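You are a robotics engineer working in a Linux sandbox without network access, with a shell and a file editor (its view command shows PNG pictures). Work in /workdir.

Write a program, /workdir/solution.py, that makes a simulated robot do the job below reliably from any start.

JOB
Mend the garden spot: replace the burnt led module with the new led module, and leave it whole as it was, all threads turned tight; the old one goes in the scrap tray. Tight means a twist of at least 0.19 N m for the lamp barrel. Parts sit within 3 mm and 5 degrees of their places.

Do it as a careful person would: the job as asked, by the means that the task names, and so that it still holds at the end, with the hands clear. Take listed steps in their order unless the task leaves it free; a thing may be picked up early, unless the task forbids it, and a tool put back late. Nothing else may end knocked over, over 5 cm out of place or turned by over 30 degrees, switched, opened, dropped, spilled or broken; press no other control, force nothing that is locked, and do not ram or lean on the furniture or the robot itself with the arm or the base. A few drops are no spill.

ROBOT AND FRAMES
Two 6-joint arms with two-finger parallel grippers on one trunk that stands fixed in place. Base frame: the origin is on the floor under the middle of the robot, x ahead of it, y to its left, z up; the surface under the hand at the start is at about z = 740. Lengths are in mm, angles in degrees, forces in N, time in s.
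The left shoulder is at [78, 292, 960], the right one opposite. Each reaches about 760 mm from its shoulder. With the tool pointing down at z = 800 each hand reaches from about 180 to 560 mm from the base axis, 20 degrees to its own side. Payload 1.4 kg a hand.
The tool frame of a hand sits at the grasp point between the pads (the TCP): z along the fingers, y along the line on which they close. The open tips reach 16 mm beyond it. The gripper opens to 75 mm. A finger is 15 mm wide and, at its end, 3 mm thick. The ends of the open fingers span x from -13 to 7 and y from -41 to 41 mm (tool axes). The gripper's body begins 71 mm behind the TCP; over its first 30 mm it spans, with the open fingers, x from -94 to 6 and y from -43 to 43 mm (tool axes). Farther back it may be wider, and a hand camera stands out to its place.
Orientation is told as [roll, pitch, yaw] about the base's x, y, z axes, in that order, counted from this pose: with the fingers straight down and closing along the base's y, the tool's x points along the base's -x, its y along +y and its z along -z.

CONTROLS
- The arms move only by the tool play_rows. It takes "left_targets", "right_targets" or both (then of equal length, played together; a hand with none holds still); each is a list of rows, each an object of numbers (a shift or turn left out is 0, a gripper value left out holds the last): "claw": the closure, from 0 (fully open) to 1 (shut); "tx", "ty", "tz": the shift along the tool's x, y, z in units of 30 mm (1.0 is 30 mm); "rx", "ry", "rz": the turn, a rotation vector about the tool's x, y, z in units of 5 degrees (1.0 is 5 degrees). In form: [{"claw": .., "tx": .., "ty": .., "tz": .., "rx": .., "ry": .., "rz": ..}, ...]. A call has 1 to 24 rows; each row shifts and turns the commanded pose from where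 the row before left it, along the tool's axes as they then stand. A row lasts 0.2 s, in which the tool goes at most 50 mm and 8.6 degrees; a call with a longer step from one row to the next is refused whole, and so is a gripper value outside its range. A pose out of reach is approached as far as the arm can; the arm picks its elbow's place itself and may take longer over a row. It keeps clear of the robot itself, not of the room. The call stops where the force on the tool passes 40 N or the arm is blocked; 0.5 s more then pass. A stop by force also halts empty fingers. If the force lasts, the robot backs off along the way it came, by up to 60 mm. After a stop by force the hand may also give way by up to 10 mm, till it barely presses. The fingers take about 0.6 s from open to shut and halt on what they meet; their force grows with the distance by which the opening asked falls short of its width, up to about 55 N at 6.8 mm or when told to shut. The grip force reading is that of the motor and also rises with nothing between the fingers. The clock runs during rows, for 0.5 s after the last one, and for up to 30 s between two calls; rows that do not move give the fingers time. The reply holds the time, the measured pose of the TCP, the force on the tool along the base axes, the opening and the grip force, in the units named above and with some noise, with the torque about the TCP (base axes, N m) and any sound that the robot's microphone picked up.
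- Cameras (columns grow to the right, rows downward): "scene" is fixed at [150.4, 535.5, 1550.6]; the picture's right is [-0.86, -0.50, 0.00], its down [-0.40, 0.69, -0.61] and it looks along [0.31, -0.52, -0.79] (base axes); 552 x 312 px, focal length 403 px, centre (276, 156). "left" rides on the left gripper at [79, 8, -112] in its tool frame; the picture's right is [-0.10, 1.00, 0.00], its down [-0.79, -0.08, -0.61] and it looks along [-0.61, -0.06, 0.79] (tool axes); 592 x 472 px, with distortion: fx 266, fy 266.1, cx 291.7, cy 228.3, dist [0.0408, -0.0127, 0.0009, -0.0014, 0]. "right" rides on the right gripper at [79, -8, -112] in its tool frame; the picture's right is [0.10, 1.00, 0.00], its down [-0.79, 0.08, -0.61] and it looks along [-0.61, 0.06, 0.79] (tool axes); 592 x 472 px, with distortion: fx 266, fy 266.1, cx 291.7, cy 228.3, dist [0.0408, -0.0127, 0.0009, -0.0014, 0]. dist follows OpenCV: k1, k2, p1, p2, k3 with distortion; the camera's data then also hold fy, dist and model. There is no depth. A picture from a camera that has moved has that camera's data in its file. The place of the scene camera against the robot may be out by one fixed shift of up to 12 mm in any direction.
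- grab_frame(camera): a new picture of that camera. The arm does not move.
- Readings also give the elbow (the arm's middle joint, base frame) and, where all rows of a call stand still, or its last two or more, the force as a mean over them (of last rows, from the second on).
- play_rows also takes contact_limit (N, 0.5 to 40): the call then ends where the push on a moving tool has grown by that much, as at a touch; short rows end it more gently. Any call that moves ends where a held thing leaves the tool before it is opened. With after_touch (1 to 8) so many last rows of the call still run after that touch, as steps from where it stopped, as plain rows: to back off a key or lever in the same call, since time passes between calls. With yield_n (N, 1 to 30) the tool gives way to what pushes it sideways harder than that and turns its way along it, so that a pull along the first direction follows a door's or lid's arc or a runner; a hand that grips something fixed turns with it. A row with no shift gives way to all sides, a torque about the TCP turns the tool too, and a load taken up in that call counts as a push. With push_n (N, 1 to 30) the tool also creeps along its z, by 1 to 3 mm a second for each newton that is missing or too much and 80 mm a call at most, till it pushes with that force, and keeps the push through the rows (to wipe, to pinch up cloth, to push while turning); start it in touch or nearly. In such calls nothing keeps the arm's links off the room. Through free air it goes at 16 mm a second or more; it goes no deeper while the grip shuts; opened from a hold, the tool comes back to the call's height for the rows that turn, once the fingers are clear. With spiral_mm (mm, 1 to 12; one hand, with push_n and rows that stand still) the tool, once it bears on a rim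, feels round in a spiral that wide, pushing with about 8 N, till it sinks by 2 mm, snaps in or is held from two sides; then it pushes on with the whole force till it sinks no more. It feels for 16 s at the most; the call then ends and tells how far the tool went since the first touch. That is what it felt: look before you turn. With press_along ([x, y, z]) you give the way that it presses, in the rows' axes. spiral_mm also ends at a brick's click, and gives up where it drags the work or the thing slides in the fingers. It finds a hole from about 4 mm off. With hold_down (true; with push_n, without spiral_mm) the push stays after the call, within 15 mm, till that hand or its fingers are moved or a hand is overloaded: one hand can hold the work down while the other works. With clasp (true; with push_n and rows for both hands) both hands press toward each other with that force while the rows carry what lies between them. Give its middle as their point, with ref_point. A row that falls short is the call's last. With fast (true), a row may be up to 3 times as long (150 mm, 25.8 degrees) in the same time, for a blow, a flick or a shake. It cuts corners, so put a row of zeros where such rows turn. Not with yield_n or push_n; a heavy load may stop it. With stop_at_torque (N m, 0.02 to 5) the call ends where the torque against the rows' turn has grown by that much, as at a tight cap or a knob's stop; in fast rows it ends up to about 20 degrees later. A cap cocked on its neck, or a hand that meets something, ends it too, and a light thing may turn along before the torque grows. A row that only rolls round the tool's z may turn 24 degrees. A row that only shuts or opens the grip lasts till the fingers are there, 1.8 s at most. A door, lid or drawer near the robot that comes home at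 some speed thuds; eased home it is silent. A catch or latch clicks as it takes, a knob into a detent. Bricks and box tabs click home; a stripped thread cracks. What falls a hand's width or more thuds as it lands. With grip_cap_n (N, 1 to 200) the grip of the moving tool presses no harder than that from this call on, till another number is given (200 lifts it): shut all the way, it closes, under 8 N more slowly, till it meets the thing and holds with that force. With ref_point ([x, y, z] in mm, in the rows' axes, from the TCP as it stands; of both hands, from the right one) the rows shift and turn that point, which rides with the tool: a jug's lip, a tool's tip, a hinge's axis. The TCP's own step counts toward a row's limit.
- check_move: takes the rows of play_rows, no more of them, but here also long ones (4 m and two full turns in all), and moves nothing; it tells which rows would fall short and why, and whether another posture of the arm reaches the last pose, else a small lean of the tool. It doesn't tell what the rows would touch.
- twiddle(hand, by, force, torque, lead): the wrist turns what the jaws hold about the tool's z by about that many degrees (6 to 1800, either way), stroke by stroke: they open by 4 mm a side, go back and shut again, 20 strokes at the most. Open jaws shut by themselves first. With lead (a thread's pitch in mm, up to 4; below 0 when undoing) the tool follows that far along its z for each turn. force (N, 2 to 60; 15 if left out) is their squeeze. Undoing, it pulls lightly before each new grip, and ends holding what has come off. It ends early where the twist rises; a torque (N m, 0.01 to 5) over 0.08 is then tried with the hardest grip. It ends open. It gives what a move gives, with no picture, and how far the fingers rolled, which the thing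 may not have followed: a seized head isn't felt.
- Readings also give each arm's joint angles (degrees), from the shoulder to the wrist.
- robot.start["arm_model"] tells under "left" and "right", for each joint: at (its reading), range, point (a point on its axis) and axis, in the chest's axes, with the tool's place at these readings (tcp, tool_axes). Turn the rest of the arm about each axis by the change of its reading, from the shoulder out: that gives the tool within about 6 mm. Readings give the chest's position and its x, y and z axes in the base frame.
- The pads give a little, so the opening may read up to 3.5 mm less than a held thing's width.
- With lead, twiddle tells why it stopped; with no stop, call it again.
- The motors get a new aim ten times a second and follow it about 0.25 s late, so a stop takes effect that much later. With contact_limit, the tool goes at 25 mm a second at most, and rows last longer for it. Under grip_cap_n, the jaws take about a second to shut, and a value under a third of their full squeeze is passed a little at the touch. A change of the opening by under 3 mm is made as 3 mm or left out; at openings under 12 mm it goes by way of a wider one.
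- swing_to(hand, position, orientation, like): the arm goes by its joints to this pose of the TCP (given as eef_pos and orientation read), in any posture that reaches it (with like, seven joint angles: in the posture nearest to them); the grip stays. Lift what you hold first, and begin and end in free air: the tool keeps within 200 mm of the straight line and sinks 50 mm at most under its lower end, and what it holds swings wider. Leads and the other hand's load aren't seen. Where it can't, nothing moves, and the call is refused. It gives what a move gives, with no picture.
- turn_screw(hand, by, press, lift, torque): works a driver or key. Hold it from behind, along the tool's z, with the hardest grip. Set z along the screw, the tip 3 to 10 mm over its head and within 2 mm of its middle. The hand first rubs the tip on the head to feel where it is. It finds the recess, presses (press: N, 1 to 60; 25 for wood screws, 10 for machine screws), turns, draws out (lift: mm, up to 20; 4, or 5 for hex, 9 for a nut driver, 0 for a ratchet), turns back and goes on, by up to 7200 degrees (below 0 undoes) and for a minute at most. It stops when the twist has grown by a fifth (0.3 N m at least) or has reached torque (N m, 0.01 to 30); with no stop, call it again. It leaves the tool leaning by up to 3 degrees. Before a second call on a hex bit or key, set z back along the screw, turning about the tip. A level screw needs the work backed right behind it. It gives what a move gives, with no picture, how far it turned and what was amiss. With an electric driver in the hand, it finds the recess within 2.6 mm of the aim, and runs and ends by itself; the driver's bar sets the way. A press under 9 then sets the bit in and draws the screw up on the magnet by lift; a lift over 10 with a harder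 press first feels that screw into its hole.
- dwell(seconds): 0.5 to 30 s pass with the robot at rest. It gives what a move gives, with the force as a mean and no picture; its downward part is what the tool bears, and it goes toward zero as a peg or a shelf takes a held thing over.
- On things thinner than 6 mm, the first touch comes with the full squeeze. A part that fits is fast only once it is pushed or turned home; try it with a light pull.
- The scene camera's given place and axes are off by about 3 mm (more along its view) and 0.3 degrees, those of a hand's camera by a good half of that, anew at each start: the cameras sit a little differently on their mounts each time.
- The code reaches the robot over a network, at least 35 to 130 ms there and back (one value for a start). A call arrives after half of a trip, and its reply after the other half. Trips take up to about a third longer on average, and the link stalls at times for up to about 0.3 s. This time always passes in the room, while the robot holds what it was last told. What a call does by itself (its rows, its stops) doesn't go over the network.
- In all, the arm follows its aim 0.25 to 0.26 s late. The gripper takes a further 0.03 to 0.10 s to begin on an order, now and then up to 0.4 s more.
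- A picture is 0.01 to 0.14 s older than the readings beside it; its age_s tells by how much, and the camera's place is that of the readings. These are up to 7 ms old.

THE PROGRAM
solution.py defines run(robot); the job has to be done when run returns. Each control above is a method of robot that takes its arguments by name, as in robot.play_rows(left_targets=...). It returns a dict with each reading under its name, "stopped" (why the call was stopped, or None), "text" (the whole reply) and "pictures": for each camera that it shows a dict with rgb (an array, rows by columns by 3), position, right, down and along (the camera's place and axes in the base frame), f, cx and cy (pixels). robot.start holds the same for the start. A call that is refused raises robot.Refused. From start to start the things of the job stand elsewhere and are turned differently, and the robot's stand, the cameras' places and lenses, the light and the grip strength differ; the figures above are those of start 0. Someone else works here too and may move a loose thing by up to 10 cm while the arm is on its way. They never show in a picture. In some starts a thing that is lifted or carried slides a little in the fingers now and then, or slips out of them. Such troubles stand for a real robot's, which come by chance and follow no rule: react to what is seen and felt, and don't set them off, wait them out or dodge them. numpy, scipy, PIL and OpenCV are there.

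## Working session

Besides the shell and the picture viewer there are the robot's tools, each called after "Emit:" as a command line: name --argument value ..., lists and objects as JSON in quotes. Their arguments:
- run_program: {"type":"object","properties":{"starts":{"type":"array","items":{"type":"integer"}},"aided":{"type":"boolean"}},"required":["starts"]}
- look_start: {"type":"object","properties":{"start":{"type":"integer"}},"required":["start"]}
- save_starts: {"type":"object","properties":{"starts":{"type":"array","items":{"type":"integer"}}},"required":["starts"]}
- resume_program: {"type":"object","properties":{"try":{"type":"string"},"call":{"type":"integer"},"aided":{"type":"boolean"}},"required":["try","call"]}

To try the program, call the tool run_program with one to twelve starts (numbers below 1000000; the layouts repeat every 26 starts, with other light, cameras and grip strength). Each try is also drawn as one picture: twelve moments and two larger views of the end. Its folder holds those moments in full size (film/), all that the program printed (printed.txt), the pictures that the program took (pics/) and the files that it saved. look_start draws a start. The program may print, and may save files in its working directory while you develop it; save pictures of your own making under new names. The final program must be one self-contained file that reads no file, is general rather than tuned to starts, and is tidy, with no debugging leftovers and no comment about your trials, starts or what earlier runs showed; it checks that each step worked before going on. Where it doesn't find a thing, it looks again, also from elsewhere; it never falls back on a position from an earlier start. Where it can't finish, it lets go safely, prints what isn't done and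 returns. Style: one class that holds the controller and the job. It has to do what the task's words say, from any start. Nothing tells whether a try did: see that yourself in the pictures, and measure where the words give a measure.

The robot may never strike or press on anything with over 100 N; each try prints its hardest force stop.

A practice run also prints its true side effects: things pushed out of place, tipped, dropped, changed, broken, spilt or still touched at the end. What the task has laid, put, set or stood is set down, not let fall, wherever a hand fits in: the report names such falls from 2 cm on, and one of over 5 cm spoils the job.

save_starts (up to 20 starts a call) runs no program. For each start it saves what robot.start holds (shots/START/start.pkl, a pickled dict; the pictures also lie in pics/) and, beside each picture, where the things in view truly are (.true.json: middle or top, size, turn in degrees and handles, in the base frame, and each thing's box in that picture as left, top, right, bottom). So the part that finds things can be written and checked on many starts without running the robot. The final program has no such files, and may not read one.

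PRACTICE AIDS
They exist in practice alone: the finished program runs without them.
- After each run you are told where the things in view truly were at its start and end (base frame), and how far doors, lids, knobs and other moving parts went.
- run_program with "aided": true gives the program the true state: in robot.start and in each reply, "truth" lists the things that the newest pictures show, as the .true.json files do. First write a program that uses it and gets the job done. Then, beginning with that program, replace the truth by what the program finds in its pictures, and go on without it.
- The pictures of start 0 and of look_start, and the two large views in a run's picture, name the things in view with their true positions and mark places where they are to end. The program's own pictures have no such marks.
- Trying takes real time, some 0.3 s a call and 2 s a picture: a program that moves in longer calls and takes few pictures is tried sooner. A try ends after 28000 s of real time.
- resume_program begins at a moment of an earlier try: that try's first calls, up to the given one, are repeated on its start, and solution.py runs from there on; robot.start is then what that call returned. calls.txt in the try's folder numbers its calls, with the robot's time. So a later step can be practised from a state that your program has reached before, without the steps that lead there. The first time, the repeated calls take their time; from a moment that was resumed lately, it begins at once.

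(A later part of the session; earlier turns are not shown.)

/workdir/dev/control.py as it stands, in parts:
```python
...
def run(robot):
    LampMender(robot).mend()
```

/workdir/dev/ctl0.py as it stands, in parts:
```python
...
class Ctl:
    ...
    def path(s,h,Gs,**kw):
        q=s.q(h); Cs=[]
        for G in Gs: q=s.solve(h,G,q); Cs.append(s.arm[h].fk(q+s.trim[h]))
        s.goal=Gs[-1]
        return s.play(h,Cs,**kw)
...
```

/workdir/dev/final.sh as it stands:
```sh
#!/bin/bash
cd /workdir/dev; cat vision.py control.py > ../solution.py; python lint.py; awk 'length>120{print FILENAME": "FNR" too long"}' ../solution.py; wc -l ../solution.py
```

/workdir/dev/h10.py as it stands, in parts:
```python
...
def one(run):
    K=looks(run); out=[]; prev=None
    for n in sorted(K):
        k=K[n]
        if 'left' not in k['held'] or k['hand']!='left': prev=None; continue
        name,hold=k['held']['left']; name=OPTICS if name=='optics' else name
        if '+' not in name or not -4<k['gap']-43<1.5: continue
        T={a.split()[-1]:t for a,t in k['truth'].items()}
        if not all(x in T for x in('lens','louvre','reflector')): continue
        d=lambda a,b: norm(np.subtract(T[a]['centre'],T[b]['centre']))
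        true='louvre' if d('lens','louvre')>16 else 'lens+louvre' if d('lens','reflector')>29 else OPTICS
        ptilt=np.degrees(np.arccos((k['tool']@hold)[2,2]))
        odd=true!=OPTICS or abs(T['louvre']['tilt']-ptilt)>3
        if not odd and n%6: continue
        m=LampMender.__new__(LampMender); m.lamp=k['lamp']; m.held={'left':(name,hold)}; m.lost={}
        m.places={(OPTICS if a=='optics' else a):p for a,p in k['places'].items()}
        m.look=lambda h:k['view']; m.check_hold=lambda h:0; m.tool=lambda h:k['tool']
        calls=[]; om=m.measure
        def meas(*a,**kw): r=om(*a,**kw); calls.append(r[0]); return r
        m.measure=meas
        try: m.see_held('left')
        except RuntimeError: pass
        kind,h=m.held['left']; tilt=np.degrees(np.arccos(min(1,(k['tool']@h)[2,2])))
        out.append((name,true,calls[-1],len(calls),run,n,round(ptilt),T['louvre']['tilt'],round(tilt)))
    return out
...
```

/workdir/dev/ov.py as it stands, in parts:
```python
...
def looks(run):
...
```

```bash
cd /workdir/dev; cat x11.py | head -50; ls -la ../runs/038_start300/ | head; python - <<'E'
from ov import *
K=looks('038_start300'); print(len(K)); 
for n in sorted(K)[-5:]: print(n,K[n]['held'].keys(),[a for a in K[n]['truth']])
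E
```

```text
def run(robot):
    out=sys.stdout; sys.stdout=open('trace.txt','w')
    robot=Log(robot); m=LampMender(robot); h='left'
    m.survey(); lamp=np.array(robot.truth['lamp barrel']['centre'][:2])
    m.take_off('barrel'); m.fetch(h,'optics',m.on_lamp(60))
    keys=('beam reflector','daylight lens','honeycomb louvre')
    def state(): return ' '.join('%s%s t%d'%(k.split()[-1][:4],(np.array(robot.truth[k]['centre'])-np.r_[lamp,740]).round(),robot.truth[k]['tilt']) for k in keys if k in robot.truth)
    spot=m.parking_spot(h,'optics'); heading,=[m.bring(h,spot,36)]; m.see_held(h)
    m.glide(h,m.carrying(h,spot,heading),[20,10]); m.sink(h,spot,heading,[5])
    low=m.command[h]; over=low.copy(); over[:3,3]+=np.r_[m.lamp[:2,3]-spot[:2],100]; high=raised(low,100)
    def go(*ws,step=20):
        c=[m.command[h],*ws]; return m.play(h,[p for a,b in zip(c,ws) for p in line(a,b,step)])
    def level(): return robot.truth['honeycomb louvre']['centre'][2]-m.read_pose(h)[2,3]
    ev=[]
    for k in range(36):
        m.play(h,[m.command[h]],1-47/75); m.play(h,[m.command[h]]*2,1.0,grip_cap_n=30); l0=level(); bad=False
        for tag,ws,st in (('lift',[raised(low,14),raised(low,24)],4),('out',[high,high,over,over],20),('back',[high,high,raised(low,36),raised(low,36)],20),('down',[low,low],6)):
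            ok=go(*ws,step=st); l=level(); T=robot.truth
            apart=abs(T[keys[2]]['centre'][2]-T[keys[0]]['centre'][2]-33.5)>3 if keys[0] in T else False
            if not ok or abs(l-l0)>3.5 or apart:
                m.reading=robot.dwell(seconds=2)
                print('cycle',k,tag,'ok',ok,'slide %.0f'%(l0-l),'gap',m.gap(h),state(),(m.reading['stopped'] or '')[:50],file=out); l0=l
                if apart or not ok: bad=True; break
                ev.append(1)
                if tag!='down': 
                    go(high,raised(low,40)); m.play(h,line(m.command[h],low,3)[:24],contact_limit=6); m.play(h,[m.command[h]],1-50/75); go(low,low); break
        if bad: break
    print('cycles',k+1,file=out)
total 28680
drwxr-xr-x   4 agent agent     4096 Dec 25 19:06 .
drwxr-xr-x 171 agent agent     4096 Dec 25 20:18 ..
-rw-r--r--   1 agent agent    51184 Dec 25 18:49 c45.pkl
-rw-r--r--   1 agent agent     7878 Jan  1  1970 calls.txt
drwxr-xr-x   2 agent agent     4096 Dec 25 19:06 film
-rw-r--r--   1 agent agent  1323954 Jan  1  1970 film.png
-rw-r--r--   1 agent agent 27854429 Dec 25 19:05 log.pkl
drwxr-xr-x   2 agent agent     4096 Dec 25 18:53 pics
-rw-r--r--   1 agent agent       10 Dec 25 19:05 printed.txt
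27
136 dict_keys([]) ['led module', 'daylight lens', 'honeycomb louvre', 'lamp barrel', 'scrap tray', 'spares tray', 'leaflet', 'beam reflector']
141 dict_keys([]) ['led module', 'daylight lens', 'honeycomb louvre', 'lamp barrel', 'scrap tray', 'spares tray', 'leaflet', 'beam reflector']
146 dict_keys(['left']) ['led module', 'daylight lens', 'honeycomb louvre', 'lamp barrel', 'scrap tray', 'spares tray', 'leaflet', 'beam reflector', 'burnt led module']
149 dict_keys(['left']) ['led module', 'daylight lens', 'honeycomb louvre', 'lamp barrel', 'scrap tray', 'spares tray', 'leaflet', 'beam reflector', 'burnt led module']
154 dict_keys(['left']) ['led module', 'daylight lens', 'honeycomb louvre', 'lamp barrel', 'scrap tray', 'spares tray', 'leaflet', 'beam reflector', 'burnt led module']
```

```bash
cd /workdir/dev; ls ../runs/0{25,28,29,30,31,33,34,35,36,37}*/log.pkl 2>/dev/null | cut -d/ -f3 | cut -c1-3 | uniq -c | tr '\n' ' '; sed -i "s/    K=looks(run); out=\[\]; prev=None/    out=[]\n    try: K=looks(run)\n    except Exception as e: return out/; s/if not all(x in T for x in('lens','louvre','reflector')): continue/if not all(x in T for x in('lens','louvre','reflector')): continue/" h10.py; time python h10.py '029*' '030*' '031*' '033*' '03[4-7]*'
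```

```text
      8 025       8 028      12 029      12 030       4 031      12 033       1 034      12 036       6 037 ('reflector+lens+louvre', 'reflector+lens+louvre', 'reflector+lens+louvre', 1) 58
('reflector+lens+louvre', 'lens+louvre', 'lens+louvre', 2) 2
('reflector+lens+louvre', 'lens+louvre', 'reflector+lens+louvre', 1) 1
('reflector+lens+louvre', 'lens+louvre', 'reflector+lens+louvre', 1, '037_start202', 278, 1, 3, 2)
real	0m19.775s
user	0m28.667s
sys	0m1.182s
```

```bash
cd /workdir/dev; sed "s/        m=LampMender.__new__(LampMender); m.lamp/        rs=np.random.RandomState(n); hold=inv(k['tool'])@raised(k['tool']@pose(turn=[0,rs.uniform(-18,18),0])@hold,rs.uniform(0,15))\n        m=LampMender.__new__(LampMender); m.lamp/; s/n%6/n%3/" h10.py > h11.py; time python h11.py '030*' '033*' '03[4-7]*' '042*'
```

```text
('reflector+lens+louvre', 'reflector+lens+louvre', 'reflector+lens+louvre', 1) 63
('reflector+lens+louvre', 'reflector+lens+louvre', 'reflector+lens+louvre', 2) 27
('reflector+lens+louvre', 'lens+louvre', 'lens+louvre', 2) 8
('reflector+lens+louvre', 'lens+louvre', 'reflector+lens+louvre', 2) 1
('lens+louvre', 'lens+louvre', 'lens+louvre', 1) 25
('lens+louvre', 'lens+louvre', 'lens+louvre', 2) 15
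('lens+louvre', 'reflector+lens+louvre', 'lens+louvre', 1) 1
('lens+louvre', 'reflector+lens+louvre', 'lens+louvre', 2) 1
('reflector+lens+louvre', 'reflector+lens+louvre', 'reflector+lens+louvre', 1, '030_start101', 264, 0, 0, 5)
('reflector+lens+louvre', 'reflector+lens+louvre', 'reflector+lens+louvre', 1, '030_start106', 138, 0, 0, 4)
('reflector+lens+louvre', 'reflector+lens+louvre', 'reflector+lens+louvre', 1, '030_start106', 264, 0, 1, 10)
('reflector+lens+louvre', 'reflector+lens+louvre', 'reflector+lens+louvre', 1, '030_start106', 270, 0, 0, 4)
('reflector+lens+louvre', 'reflector+lens+louvre', 'reflector+lens+louvre', 1, '033_start2004', 270, 0, 0, 5)
('reflector+lens+louvre', 'reflector+lens+louvre', 'reflector+lens+louvre', 1, '033_start205', 261, 0, 0, 6)
('reflector+lens+louvre', 'lens+louvre', 'reflector+lens+louvre', 2, '037_start202', 278, 1, 3, 2)
('lens+louvre', 'lens+louvre', 'lens+louvre', 1, '042_start334', 380, 0, 1, 5)
('lens+louvre', 'lens+louvre', 'lens+louvre', 1, '042_start334', 467, 1, 0, 5)
('lens+louvre', 'lens+louvre', 'lens+louvre', 1, '042_start334', 483, 0, 0, 4)
('lens+louvre', 'lens+louvre', 'lens+louvre', 2, '042_start334', 489, 0, 1, 6)
('lens+louvre', 'reflector+lens+louvre', 'lens+louvre', 1, '042_start334', 492, 0, 1, 1)
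('lens+louvre', 'lens+louvre', 'lens+louvre', 1, '042_start339', 389, 0, 0, 4)
('lens+louvre', 'reflector+lens+louvre', 'lens+louvre', 2, '042_start340', 417, 0, 0, 1)
('lens+louvre', 'lens+louvre', 'lens+louvre', 1, '042_start342', 337, 1, 0, 5)
('lens+louvre', 'lens+louvre', 'lens+louvre', 1, '042_start343', 401, 1, 1, 5)
real	1m33.489s
user	3m2.604s
sys	0m1.039s
```

```bash
cd /workdir/dev; ./final.sh; cp ../solution.py final_v2.py; grep -n -i -E "truth|debug|start [0-9]|trial|TODO" ../solution.py
```

```text
1263 ../solution.py
```

Emit:
run_program --starts '[3000,3001,3002,3003,3004,3005,3006,3007,3008,3009,3010,3011]'

```text
start 3000: the program ran to its end; ended at 654 s after 410 calls; force stops 0; side effects: none; picture: runs/044_start3000/film.png
truly, at the start (base frame, mm): led module middle [394.0, 395.0, 751.0], turned -110.0 degrees; honeycomb louvre middle [410.0, 93.0, 852.0], turned -90.0 degrees; lamp barrel middle [410.0, 93.0, 827.0], turned -90.0 degrees; scrap tray top [436.0, -177.0, 744.0], turned -78.0 degrees; spares tray middle [394.0, 395.0, 747.0], turned -110.0 degrees; scrap tray middle [436.0, -177.0, 754.0], turned -78.0 degrees; leaflet middle [652.0, 123.0, 873.0], turned -90.0 degrees
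truly, at the end (base frame, mm): daylight lens middle [410.0, 94.0, 842.0], turned -88.0 degrees; honeycomb louvre middle [409.0, 94.0, 852.0], turned -88.0 degrees; lamp barrel middle [410.0, 93.0, 827.0], turned -52.0 degrees; burnt led module middle [439.0, -178.0, 751.0], turned -121.0 degrees; scrap tray top [436.0, -177.0, 744.0], turned -78.0 degrees; spares tray middle [394.0, 395.0, 747.0], turned -110.0 degrees; scrap tray middle [436.0, -177.0, 754.0], turned -78.0 degrees
The lamp is mended.

start 3001: the program ran to its end; ended at 645 s after 401 calls; force stops 0; side effects: none; picture: runs/044_start3001/film.png
truly, at the start (base frame, mm): led module middle [329.0, 364.0, 751.0], turned -86.0 degrees; honeycomb louvre middle [360.0, 43.0, 852.0], turned -90.0 degrees; lamp barrel middle [360.0, 43.0, 827.0], turned -90.0 degrees; scrap tray top [367.0, -211.0, 744.0], turned -102.0 degrees; scrap tray middle [367.0, -211.0, 754.0], turned -102.0 degrees; spares tray middle [329.0, 364.0, 747.0], turned -86.0 degrees; leaflet middle [599.0, 57.0, 873.0], turned -91.0 degrees
truly, at the end (base frame, mm): daylight lens middle [360.0, 42.0, 842.0], turned -90.0 degrees; honeycomb louvre middle [360.0, 43.0, 852.0], turned -90.0 degrees; lamp barrel middle [360.0, 43.0, 827.0], turned -81.0 degrees; burnt led module middle [366.0, -217.0, 751.0], turned -122.0 degrees; scrap tray top [367.0, -211.0, 744.0], turned -102.0 degrees; spares tray middle [329.0, 364.0, 747.0], turned -86.0 degrees; scrap tray middle [367.0, -211.0, 754.0], turned -102.0 degrees
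The lamp is mended.

start 3002: the program ran to its end; ended at 655 s after 417 calls; force stops 0; side effects: none; picture: runs/044_start3002/film.png
truly, at the start (base frame, mm): led module middle [430.0, 308.0, 751.0], turned -54.0 degrees; honeycomb louvre middle [460.0, -7.0, 852.0], turned -90.0 degrees; lamp barrel middle [460.0, -7.0, 827.0], turned -90.0 degrees; scrap tray top [461.0, -339.0, 744.0], turned -63.0 degrees; scrap tray middle [461.0, -339.0, 754.0], turned -63.0 degrees; spares tray middle [430.0, 308.0, 747.0], turned -54.0 degrees
truly, at the end (base frame, mm): daylight lens middle [459.0, -7.0, 842.0], turned -92.0 degrees; honeycomb louvre middle [459.0, -7.0, 852.0], turned -91.0 degrees; lamp barrel middle [460.0, -7.0, 827.0], turned -47.0 degrees; burnt led module middle [465.0, -341.0, 751.0], turned -131.0 degrees; scrap tray top [461.0, -339.0, 744.0], turned -63.0 degrees; scrap tray middle [461.0, -339.0, 754.0], turned -63.0 degrees; spares tray middle [430.0, 308.0, 747.0], turned -54.0 degrees
Trouble: lost sight of the barrel.
The lamp is mended.

start 3003: the program ran to its end; ended at 667 s after 434 calls; force stops 0; side effects: none; picture: runs/044_start3003/film.png
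truly, at the start (base frame, mm): led module middle [421.0, 309.0, 751.0], turned -104.0 degrees; honeycomb louvre middle [460.0, 93.0, 852.0], turned -90.0 degrees; lamp barrel middle [460.0, 93.0, 827.0], turned -90.0 degrees; scrap tray top [474.0, -212.0, 744.0], turned -124.0 degrees; spares tray middle [421.0, 309.0, 747.0], turned -104.0 degrees; scrap tray middle [474.0, -212.0, 754.0], turned -124.0 degrees
truly, at the end (base frame, mm): daylight lens middle [459.0, 93.0, 842.0], turned -89.0 degrees; honeycomb louvre middle [459.0, 93.0, 852.0], turned -89.0 degrees; lamp barrel middle [460.0, 93.0, 827.0], turned -51.0 degrees; burnt led module middle [476.0, -213.0, 751.0], turned -123.0 degrees; scrap tray top [474.0, -212.0, 744.0], turned -124.0 degrees; spares tray middle [421.0, 309.0, 747.0], turned -104.0 degrees; scrap tray middle [474.0, -212.0, 754.0], turned -124.0 degrees
The lamp is mended.

start 3004: the program ran to its end; ended at 671 s after 427 calls; force stops 0; side effects: none; picture: runs/044_start3004/film.png
truly, at the start (base frame, mm): led module middle [469.0, 263.0, 751.0], turned -67.0 degrees; daylight lens middle [360.0, -7.0, 842.0], turned -90.0 degrees; honeycomb louvre middle [360.0, -7.0, 852.0], turned -90.0 degrees; lamp barrel middle [360.0, -7.0, 827.0], turned -90.0 degrees; scrap tray top [310.0, -295.0, 744.0], turned -100.0 degrees; scrap tray middle [310.0, -295.0, 754.0], turned -100.0 degrees; leaflet middle [593.0, -108.0, 873.0], turned -90.0 degrees; spares tray middle [469.0, 263.0, 747.0], turned -67.0 degrees
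truly, at the end (base frame, mm): daylight lens middle [359.0, -7.0, 842.0], turned -90.0 degrees; honeycomb louvre middle [359.0, -7.0, 852.0], turned -90.0 degrees; lamp barrel middle [360.0, -7.0, 827.0], turned -15.0 degrees; burnt led module middle [312.0, -298.0, 751.0], turned -132.0 degrees; scrap tray top [310.0, -295.0, 744.0], turned -100.0 degrees; scrap tray middle [310.0, -295.0, 754.0], turned -100.0 degrees; spares tray middle [469.0, 263.0, 747.0], turned -67.0 degrees; leaflet middle [593.0, -108.0, 873.0], turned -90.0 degrees
The lamp is mended.

start 3005: the program ran to its end; ended at 649 s after 422 calls; force stops 0; side effects: none; picture: runs/044_start3005/film.png
truly, at the start (base frame, mm): led module middle [314.0, 244.0, 751.0], turned -113.0 degrees; daylight lens middle [360.0, -7.0, 842.0], turned -90.0 degrees; honeycomb louvre middle [360.0, -7.0, 852.0], turned -90.0 degrees; lamp barrel middle [360.0, -7.0, 827.0], turned -90.0 degrees; scrap tray top [481.0, -298.0, 744.0], turned -66.0 degrees; spares tray middle [314.0, 244.0, 747.0], turned -113.0 degrees; scrap tray middle [481.0, -298.0, 754.0], turned -66.0 degrees; leaflet middle [606.0, 57.0, 873.0], turned -90.0 degrees
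truly, at the end (base frame, mm): daylight lens middle [361.0, -8.0, 842.0], turned -91.0 degrees; honeycomb louvre middle [361.0, -7.0, 852.0], turned -92.0 degrees; lamp barrel middle [360.0, -7.0, 827.0], turned -137.0 degrees; burnt led module middle [486.0, -300.0, 751.0], turned -135.0 degrees; scrap tray top [481.0, -298.0, 744.0], turned -66.0 degrees; spares tray middle [314.0, 244.0, 747.0], turned -113.0 degrees; scrap tray middle [481.0, -298.0, 754.0], turned -66.0 degrees
The lamp is mended.

start 3006: the program ran to its end; ended at 789 s after 505 calls; force stops 0; side effects: none; picture: runs/044_start3006/film.png
truly, at the start (base frame, mm): led module middle [426.0, 296.0, 751.0], turned -113.0 degrees; daylight lens middle [410.0, 93.0, 842.0], turned -90.0 degrees; honeycomb louvre middle [410.0, 93.0, 852.0], turned -90.0 degrees; lamp barrel middle [410.0, 93.0, 827.0], turned -90.0 degrees; scrap tray top [540.0, -205.0, 744.0], turned -124.0 degrees; spares tray middle [426.0, 296.0, 747.0], turned -113.0 degrees; leaflet middle [652.0, 113.0, 873.0], turned -90.0 degrees; scrap tray middle [540.0, -205.0, 754.0], turned -124.0 degrees
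truly, at the end (base frame, mm): daylight lens middle [410.0, 94.0, 842.0], turned -91.0 degrees; honeycomb louvre middle [409.0, 94.0, 852.0], turned -55.0 degrees; lamp barrel middle [410.0, 93.0, 827.0], turned -47.0 degrees; burnt led module middle [545.0, -203.0, 751.0], turned -129.0 degrees; scrap tray top [541.0, -205.0, 744.0], turned -124.0 degrees; spares tray middle [426.0, 296.0, 747.0], turned -113.0 degrees; scrap tray middle [541.0, -205.0, 754.0], turned -124.0 degrees
Trouble: the reflector+lens slipped out of the fingers.
Trouble: lost sight of the louvre.
The lamp is mended.

start 3007: the program ran to its end; ended at 683 s after 418 calls; force stops 0; side effects: none; picture: runs/044_start3007/film.png
truly, at the start (base frame, mm): led module middle [488.0, 329.0, 751.0], turned -110.0 degrees; honeycomb louvre middle [510.0, 43.0, 852.0], turned -90.0 degrees; lamp barrel middle [510.0, 43.0, 827.0], turned -90.0 degrees; scrap tray top [519.0, -259.0, 744.0], turned -58.0 degrees; spares tray middle [488.0, 329.0, 747.0], turned -110.0 degrees; scrap tray middle [519.0, -259.0, 754.0], turned -58.0 degrees
truly, at the end (base frame, mm): honeycomb louvre middle [510.0, 42.0, 852.0], turned -90.0 degrees; lamp barrel middle [510.0, 43.0, 827.0], turned -53.0 degrees; burnt led module middle [524.0, -260.0, 751.0], turned -123.0 degrees; scrap tray top [519.0, -259.0, 744.0], turned -58.0 degrees; spares tray middle [488.0, 329.0, 747.0], turned -110.0 degrees; scrap tray middle [519.0, -259.0, 754.0], turned -58.0 degrees
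The lamp is mended.

start 3008: the program ran to its end; ended at 674 s after 430 calls; force stops 0; side effects: none; picture: runs/044_start3008/film.png
truly, at the start (base frame, mm): led module middle [376.0, 218.0, 751.0], turned -84.0 degrees; honeycomb louvre middle [410.0, -57.0, 852.0], turned -90.0 degrees; lamp barrel middle [410.0, -57.0, 827.0], turned -90.0 degrees; scrap tray top [356.0, -374.0, 744.0], turned -96.0 degrees; scrap tray middle [356.0, -374.0, 754.0], turned -96.0 degrees; spares tray middle [376.0, 218.0, 747.0], turned -84.0 degrees; leaflet middle [651.0, 19.0, 873.0], turned -87.0 degrees
truly, at the end (base frame, mm): daylight lens middle [410.0, -57.0, 842.0], turned -88.0 degrees; honeycomb louvre middle [410.0, -57.0, 852.0], turned -86.0 degrees; lamp barrel middle [410.0, -57.0, 827.0], turned -44.0 degrees; burnt led module middle [357.0, -377.0, 751.0], turned -141.0 degrees; scrap tray top [356.0, -374.0, 744.0], turned -96.0 degrees; scrap tray middle [356.0, -374.0, 754.0], turned -96.0 degrees; spares tray middle [376.0, 218.0, 747.0], turned -84.0 degrees; folded work t-shirt middle [320.0, 708.0, 769.0], turned -89.0 degrees
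The lamp is mended.

start 3009: the program ran to its end; ended at 649 s after 403 calls; force stops 0; side effects: none; picture: runs/044_start3009/film.png
truly, at the start (base frame, mm): led module middle [426.0, 290.0, 751.0], turned -96.0 degrees; honeycomb louvre middle [460.0, 93.0, 852.0], turned -90.0 degrees; lamp barrel middle [460.0, 93.0, 827.0], turned -90.0 degrees; scrap tray top [443.0, -121.0, 744.0], turned -94.0 degrees; spares tray middle [426.0, 290.0, 747.0], turned -96.0 degrees; scrap tray middle [443.0, -121.0, 754.0], turned -94.0 degrees
truly, at the end (base frame, mm): daylight lens middle [461.0, 93.0, 842.0], turned -92.0 degrees; honeycomb louvre middle [461.0, 93.0, 852.0], turned -92.0 degrees; lamp barrel middle [460.0, 93.0, 827.0], turned -116.0 degrees; burnt led module middle [445.0, -121.0, 751.0], turned -109.0 degrees; scrap tray top [443.0, -121.0, 744.0], turned -94.0 degrees; spares tray middle [426.0, 290.0, 747.0], turned -96.0 degrees; scrap tray middle [443.0, -121.0, 754.0], turned -94.0 degrees
The lamp is mended.

start 3010: the program ran to its end; ended at 658 s after 402 calls; force stops 0; side effects: none; picture: runs/044_start3010/film.png
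truly, at the start (base frame, mm): led module middle [329.0, 256.0, 751.0], turned -84.0 degrees; daylight lens middle [360.0, -7.0, 842.0], turned -90.0 degrees; honeycomb louvre middle [360.0, -7.0, 852.0], turned -90.0 degrees; lamp barrel middle [360.0, -7.0, 827.0], turned -90.0 degrees; scrap tray top [317.0, -239.0, 744.0], turned -103.0 degrees; scrap tray middle [317.0, -239.0, 754.0], turned -103.0 degrees; spares tray middle [329.0, 256.0, 747.0], turned -84.0 degrees; leaflet middle [604.0, -54.0, 873.0], turned -89.0 degrees
truly, at the end (base frame, mm): daylight lens middle [360.0, -6.0, 842.0], turned -89.0 degrees; honeycomb louvre middle [360.0, -6.0, 852.0], turned -90.0 degrees; lamp barrel middle [360.0, -7.0, 827.0], turned -16.0 degrees; burnt led module middle [319.0, -243.0, 751.0], turned -121.0 degrees; scrap tray top [317.0, -239.0, 744.0], turned -103.0 degrees; scrap tray middle [317.0, -239.0, 754.0], turned -103.0 degrees; spares tray middle [329.0, 256.0, 747.0], turned -84.0 degrees
The lamp is mended.

start 3011: the program ran to its end; ended at 642 s after 421 calls; force stops 0; side effects: none; picture: runs/044_start3011/film.png
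truly, at the start (base frame, mm): led module middle [422.0, 355.0, 751.0], turned -123.0 degrees; daylight lens middle [460.0, 93.0, 842.0], turned -90.0 degrees; honeycomb louvre middle [460.0, 93.0, 852.0], turned -90.0 degrees; lamp barrel middle [460.0, 93.0, 827.0], turned -90.0 degrees; scrap tray top [459.0, -191.0, 744.0], turned -87.0 degrees; spares tray middle [422.0, 355.0, 747.0], turned -123.0 degrees; scrap tray middle [459.0, -191.0, 754.0], turned -87.0 degrees; leaflet middle [700.0, 180.0, 873.0], turned -87.0 degrees
truly, at the end (base frame, mm): daylight lens middle [460.0, 92.0, 842.0], turned -89.0 degrees; honeycomb louvre middle [460.0, 93.0, 852.0], turned -89.0 degrees; lamp barrel middle [460.0, 93.0, 827.0], turned -51.0 degrees; burnt led module middle [461.0, -192.0, 751.0], turned -121.0 degrees; scrap tray top [460.0, -191.0, 744.0], turned -87.0 degrees; spares tray middle [422.0, 355.0, 747.0], turned -123.0 degrees; scrap tray middle [460.0, -191.0, 754.0], turned -87.0 degrees
The lamp is mended.
```

View /workdir/runs/044_start3006/film.png

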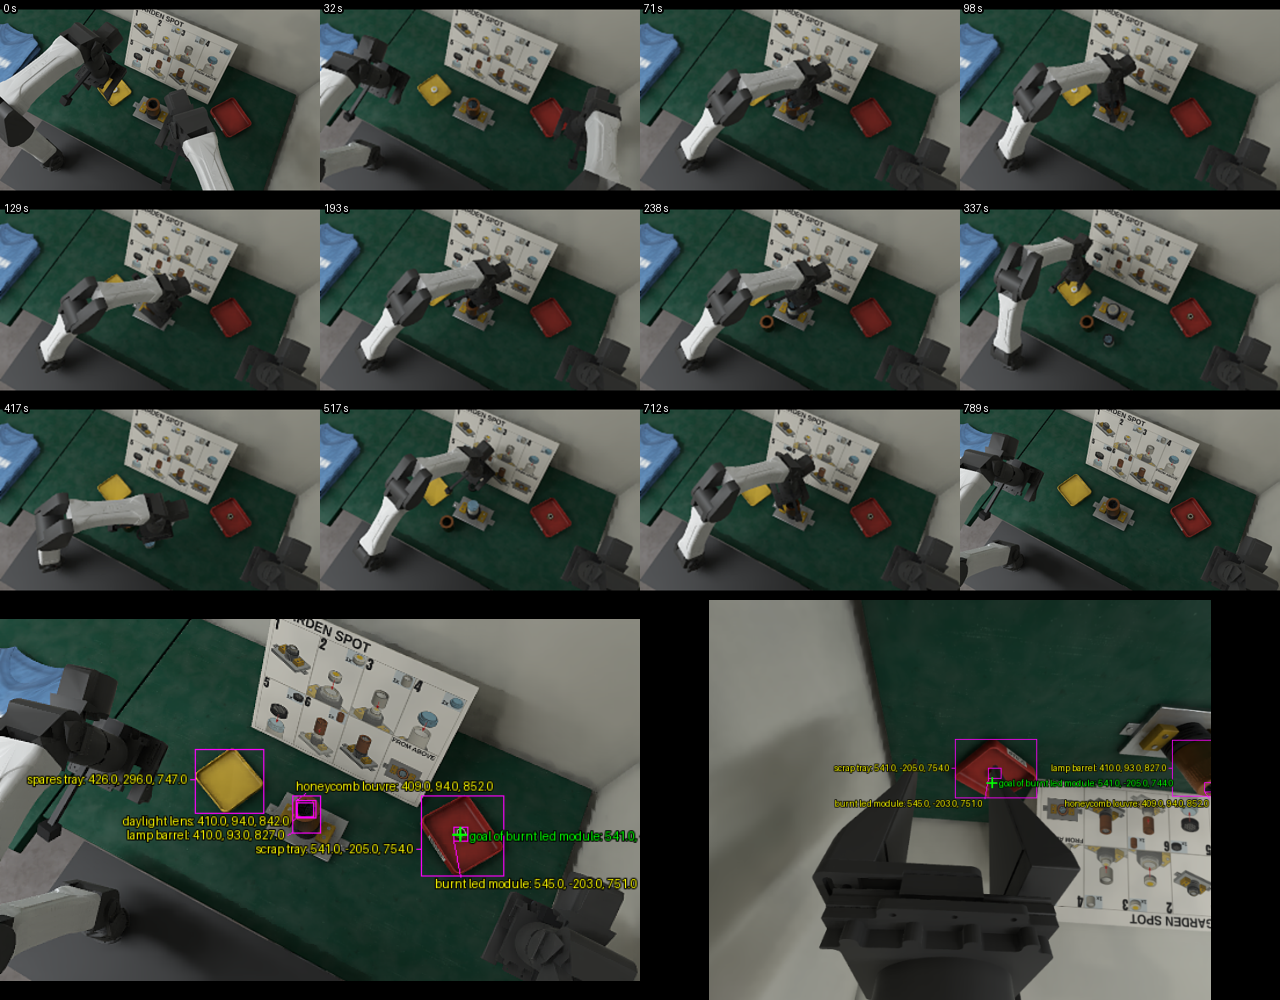

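View /workdir/runs/044_start3002/film.png

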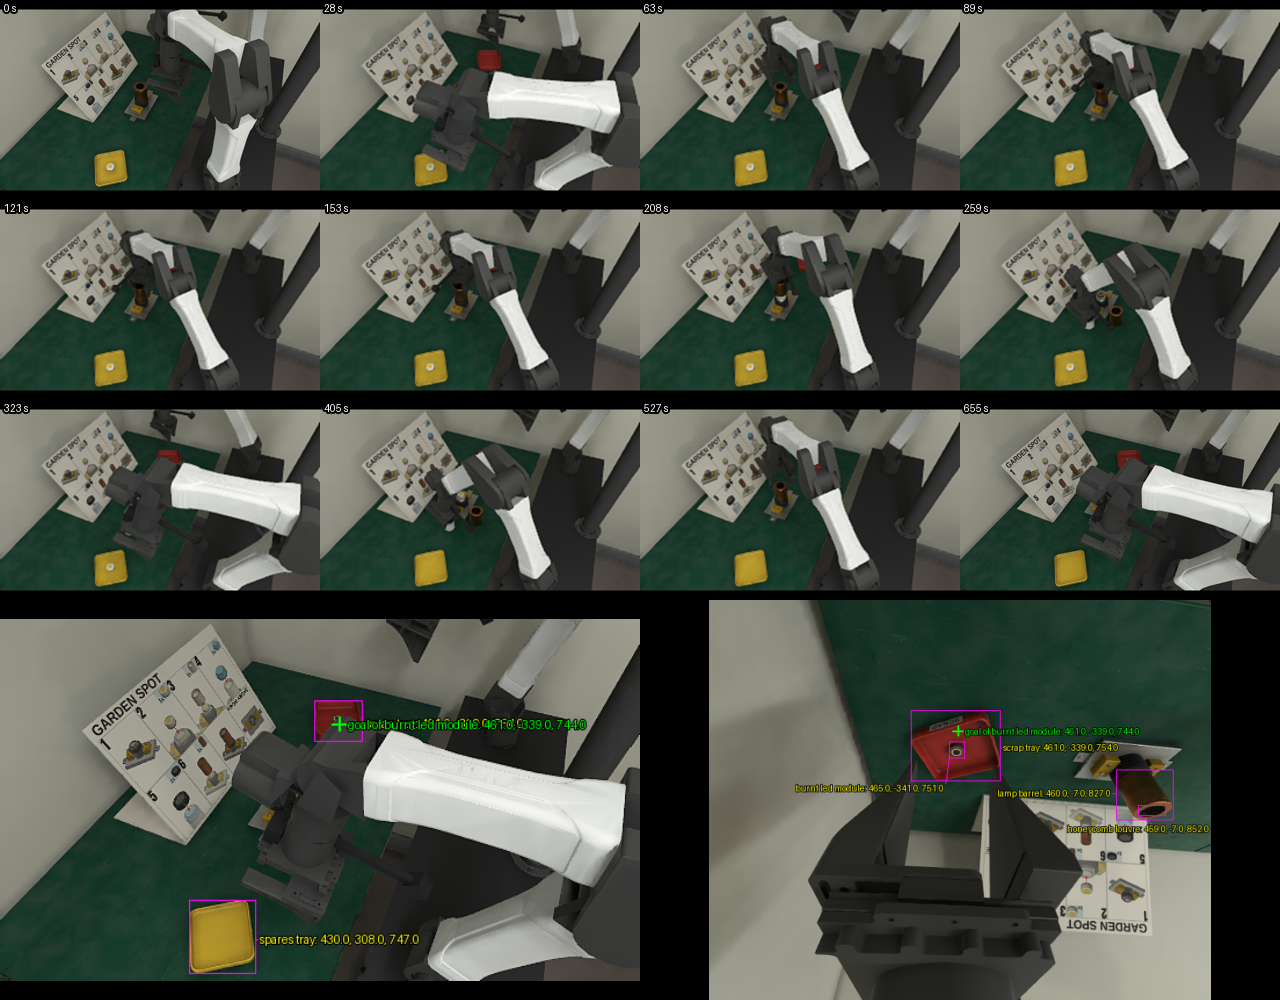

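```bash
cd /workdir/runs/044_start3006; ls . | head; ls pics | wc -l; ls pics | sed -n '1,400p' | grep png | tr '\n' ' ' | cut -c1-1500; echo; sed -n '1,3p' calls.txt
```

```text
calls.txt
film
film.png
pics
printed.txt
solution.py
190
000_left.png 000_right.png 000_scene.png 006_right.png 009_right.png 013_right.png 016_right.png 020_right.png 023_right.png 027_right.png 032_left.png 035_left.png 039_left.png 043_left.png 046_left.png 050_left.png 055_left.png 060_left.png 115_left.png 119_left.png 124_left.png 134_left.png 137_left.png 143_left.png 149_left.png 153_left.png 158_left.png 163_left.png 168_left.png 172_left.png 177_left.png 183_left.png 189_right.png 194_right.png 199_right.png 204_right.png 208_right.png 211_right.png 216_right.png 222_right.png 225_right.png 229_left.png 234_left.png 238_left.png 243_left.png 252_left.png 255_left.png 260_left.png 266_left.png 271_left.png 274_left.png 278_left.png 282_left.png 288_left.png 296_left.png 300_left.png 303_left.png 308_left.png 316_left.png 320_left.png 324_left.png 329_left.png 338_left.png 341_left.png 346_left.png 352_left.png 357_left.png 360_left.png 364_left.png 367_left.png 372_left.png 377_left.png 381_left.png 386_left.png 395_left.png 399_left.png 404_left.png 412_left.png 418_left.png 422_left.png 426_left.png 430_left.png 434_left.png 439_left.png 450_left.png 453_left.png 458_left.png 466_left.png 472_left.png 477_left.png 482_left.png 486_left.png 490_left.png 494_left.png 552_left.png 

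1 1.4 s play_rows
2 3.8 s play_rows
3 5.6 s play_rows
```

```bash
cd /workdir; python - <<'E'
import cv2,numpy as np,glob,os
def sheet(run,ns,cols=4):
    ims=[]
    for n in ns:
        f=glob.glob('runs/%s/pics/%03d_*.png'%(run,n))[0]; im=cv2.imread(f)[::-1,::-1]; im=(255*(im/255.)**.75).astype(np.uint8)
        im=np.ascontiguousarray(cv2.resize(im,None,fx=.6,fy=.6,interpolation=cv2.INTER_AREA)); cv2.putText(im,'%s #%d'%(run[9:],n),(5,15),0,.5,(0,255,255)); ims.append(im)
    return ims
a=sheet('044_start3006',[296,300,303,308,316,320,324,329,357,360,364,367])
ns=sorted(int(os.path.basename(f)[:3]) for f in glob.glob('runs/044_start3002/pics/*left.png')); print(ns)
cv2.imwrite('pics/z.png',np.vstack([np.hstack(a[i:i+4]) for i in range(0,12,4)]))
E
```

```text
[0, 29, 32, 36, 40, 43, 47, 52, 57, 125, 130, 135, 144, 148, 153, 159, 163, 167, 173, 178, 182, 187, 193, 239, 243, 248, 253, 261, 265, 270, 276, 280, 284, 288, 292, 297, 306, 309, 314, 323, 329, 333, 336, 341, 344, 349, 353, 357, 363, 373, 376, 382, 388, 392, 397, 401, 406, 410, 461]
```

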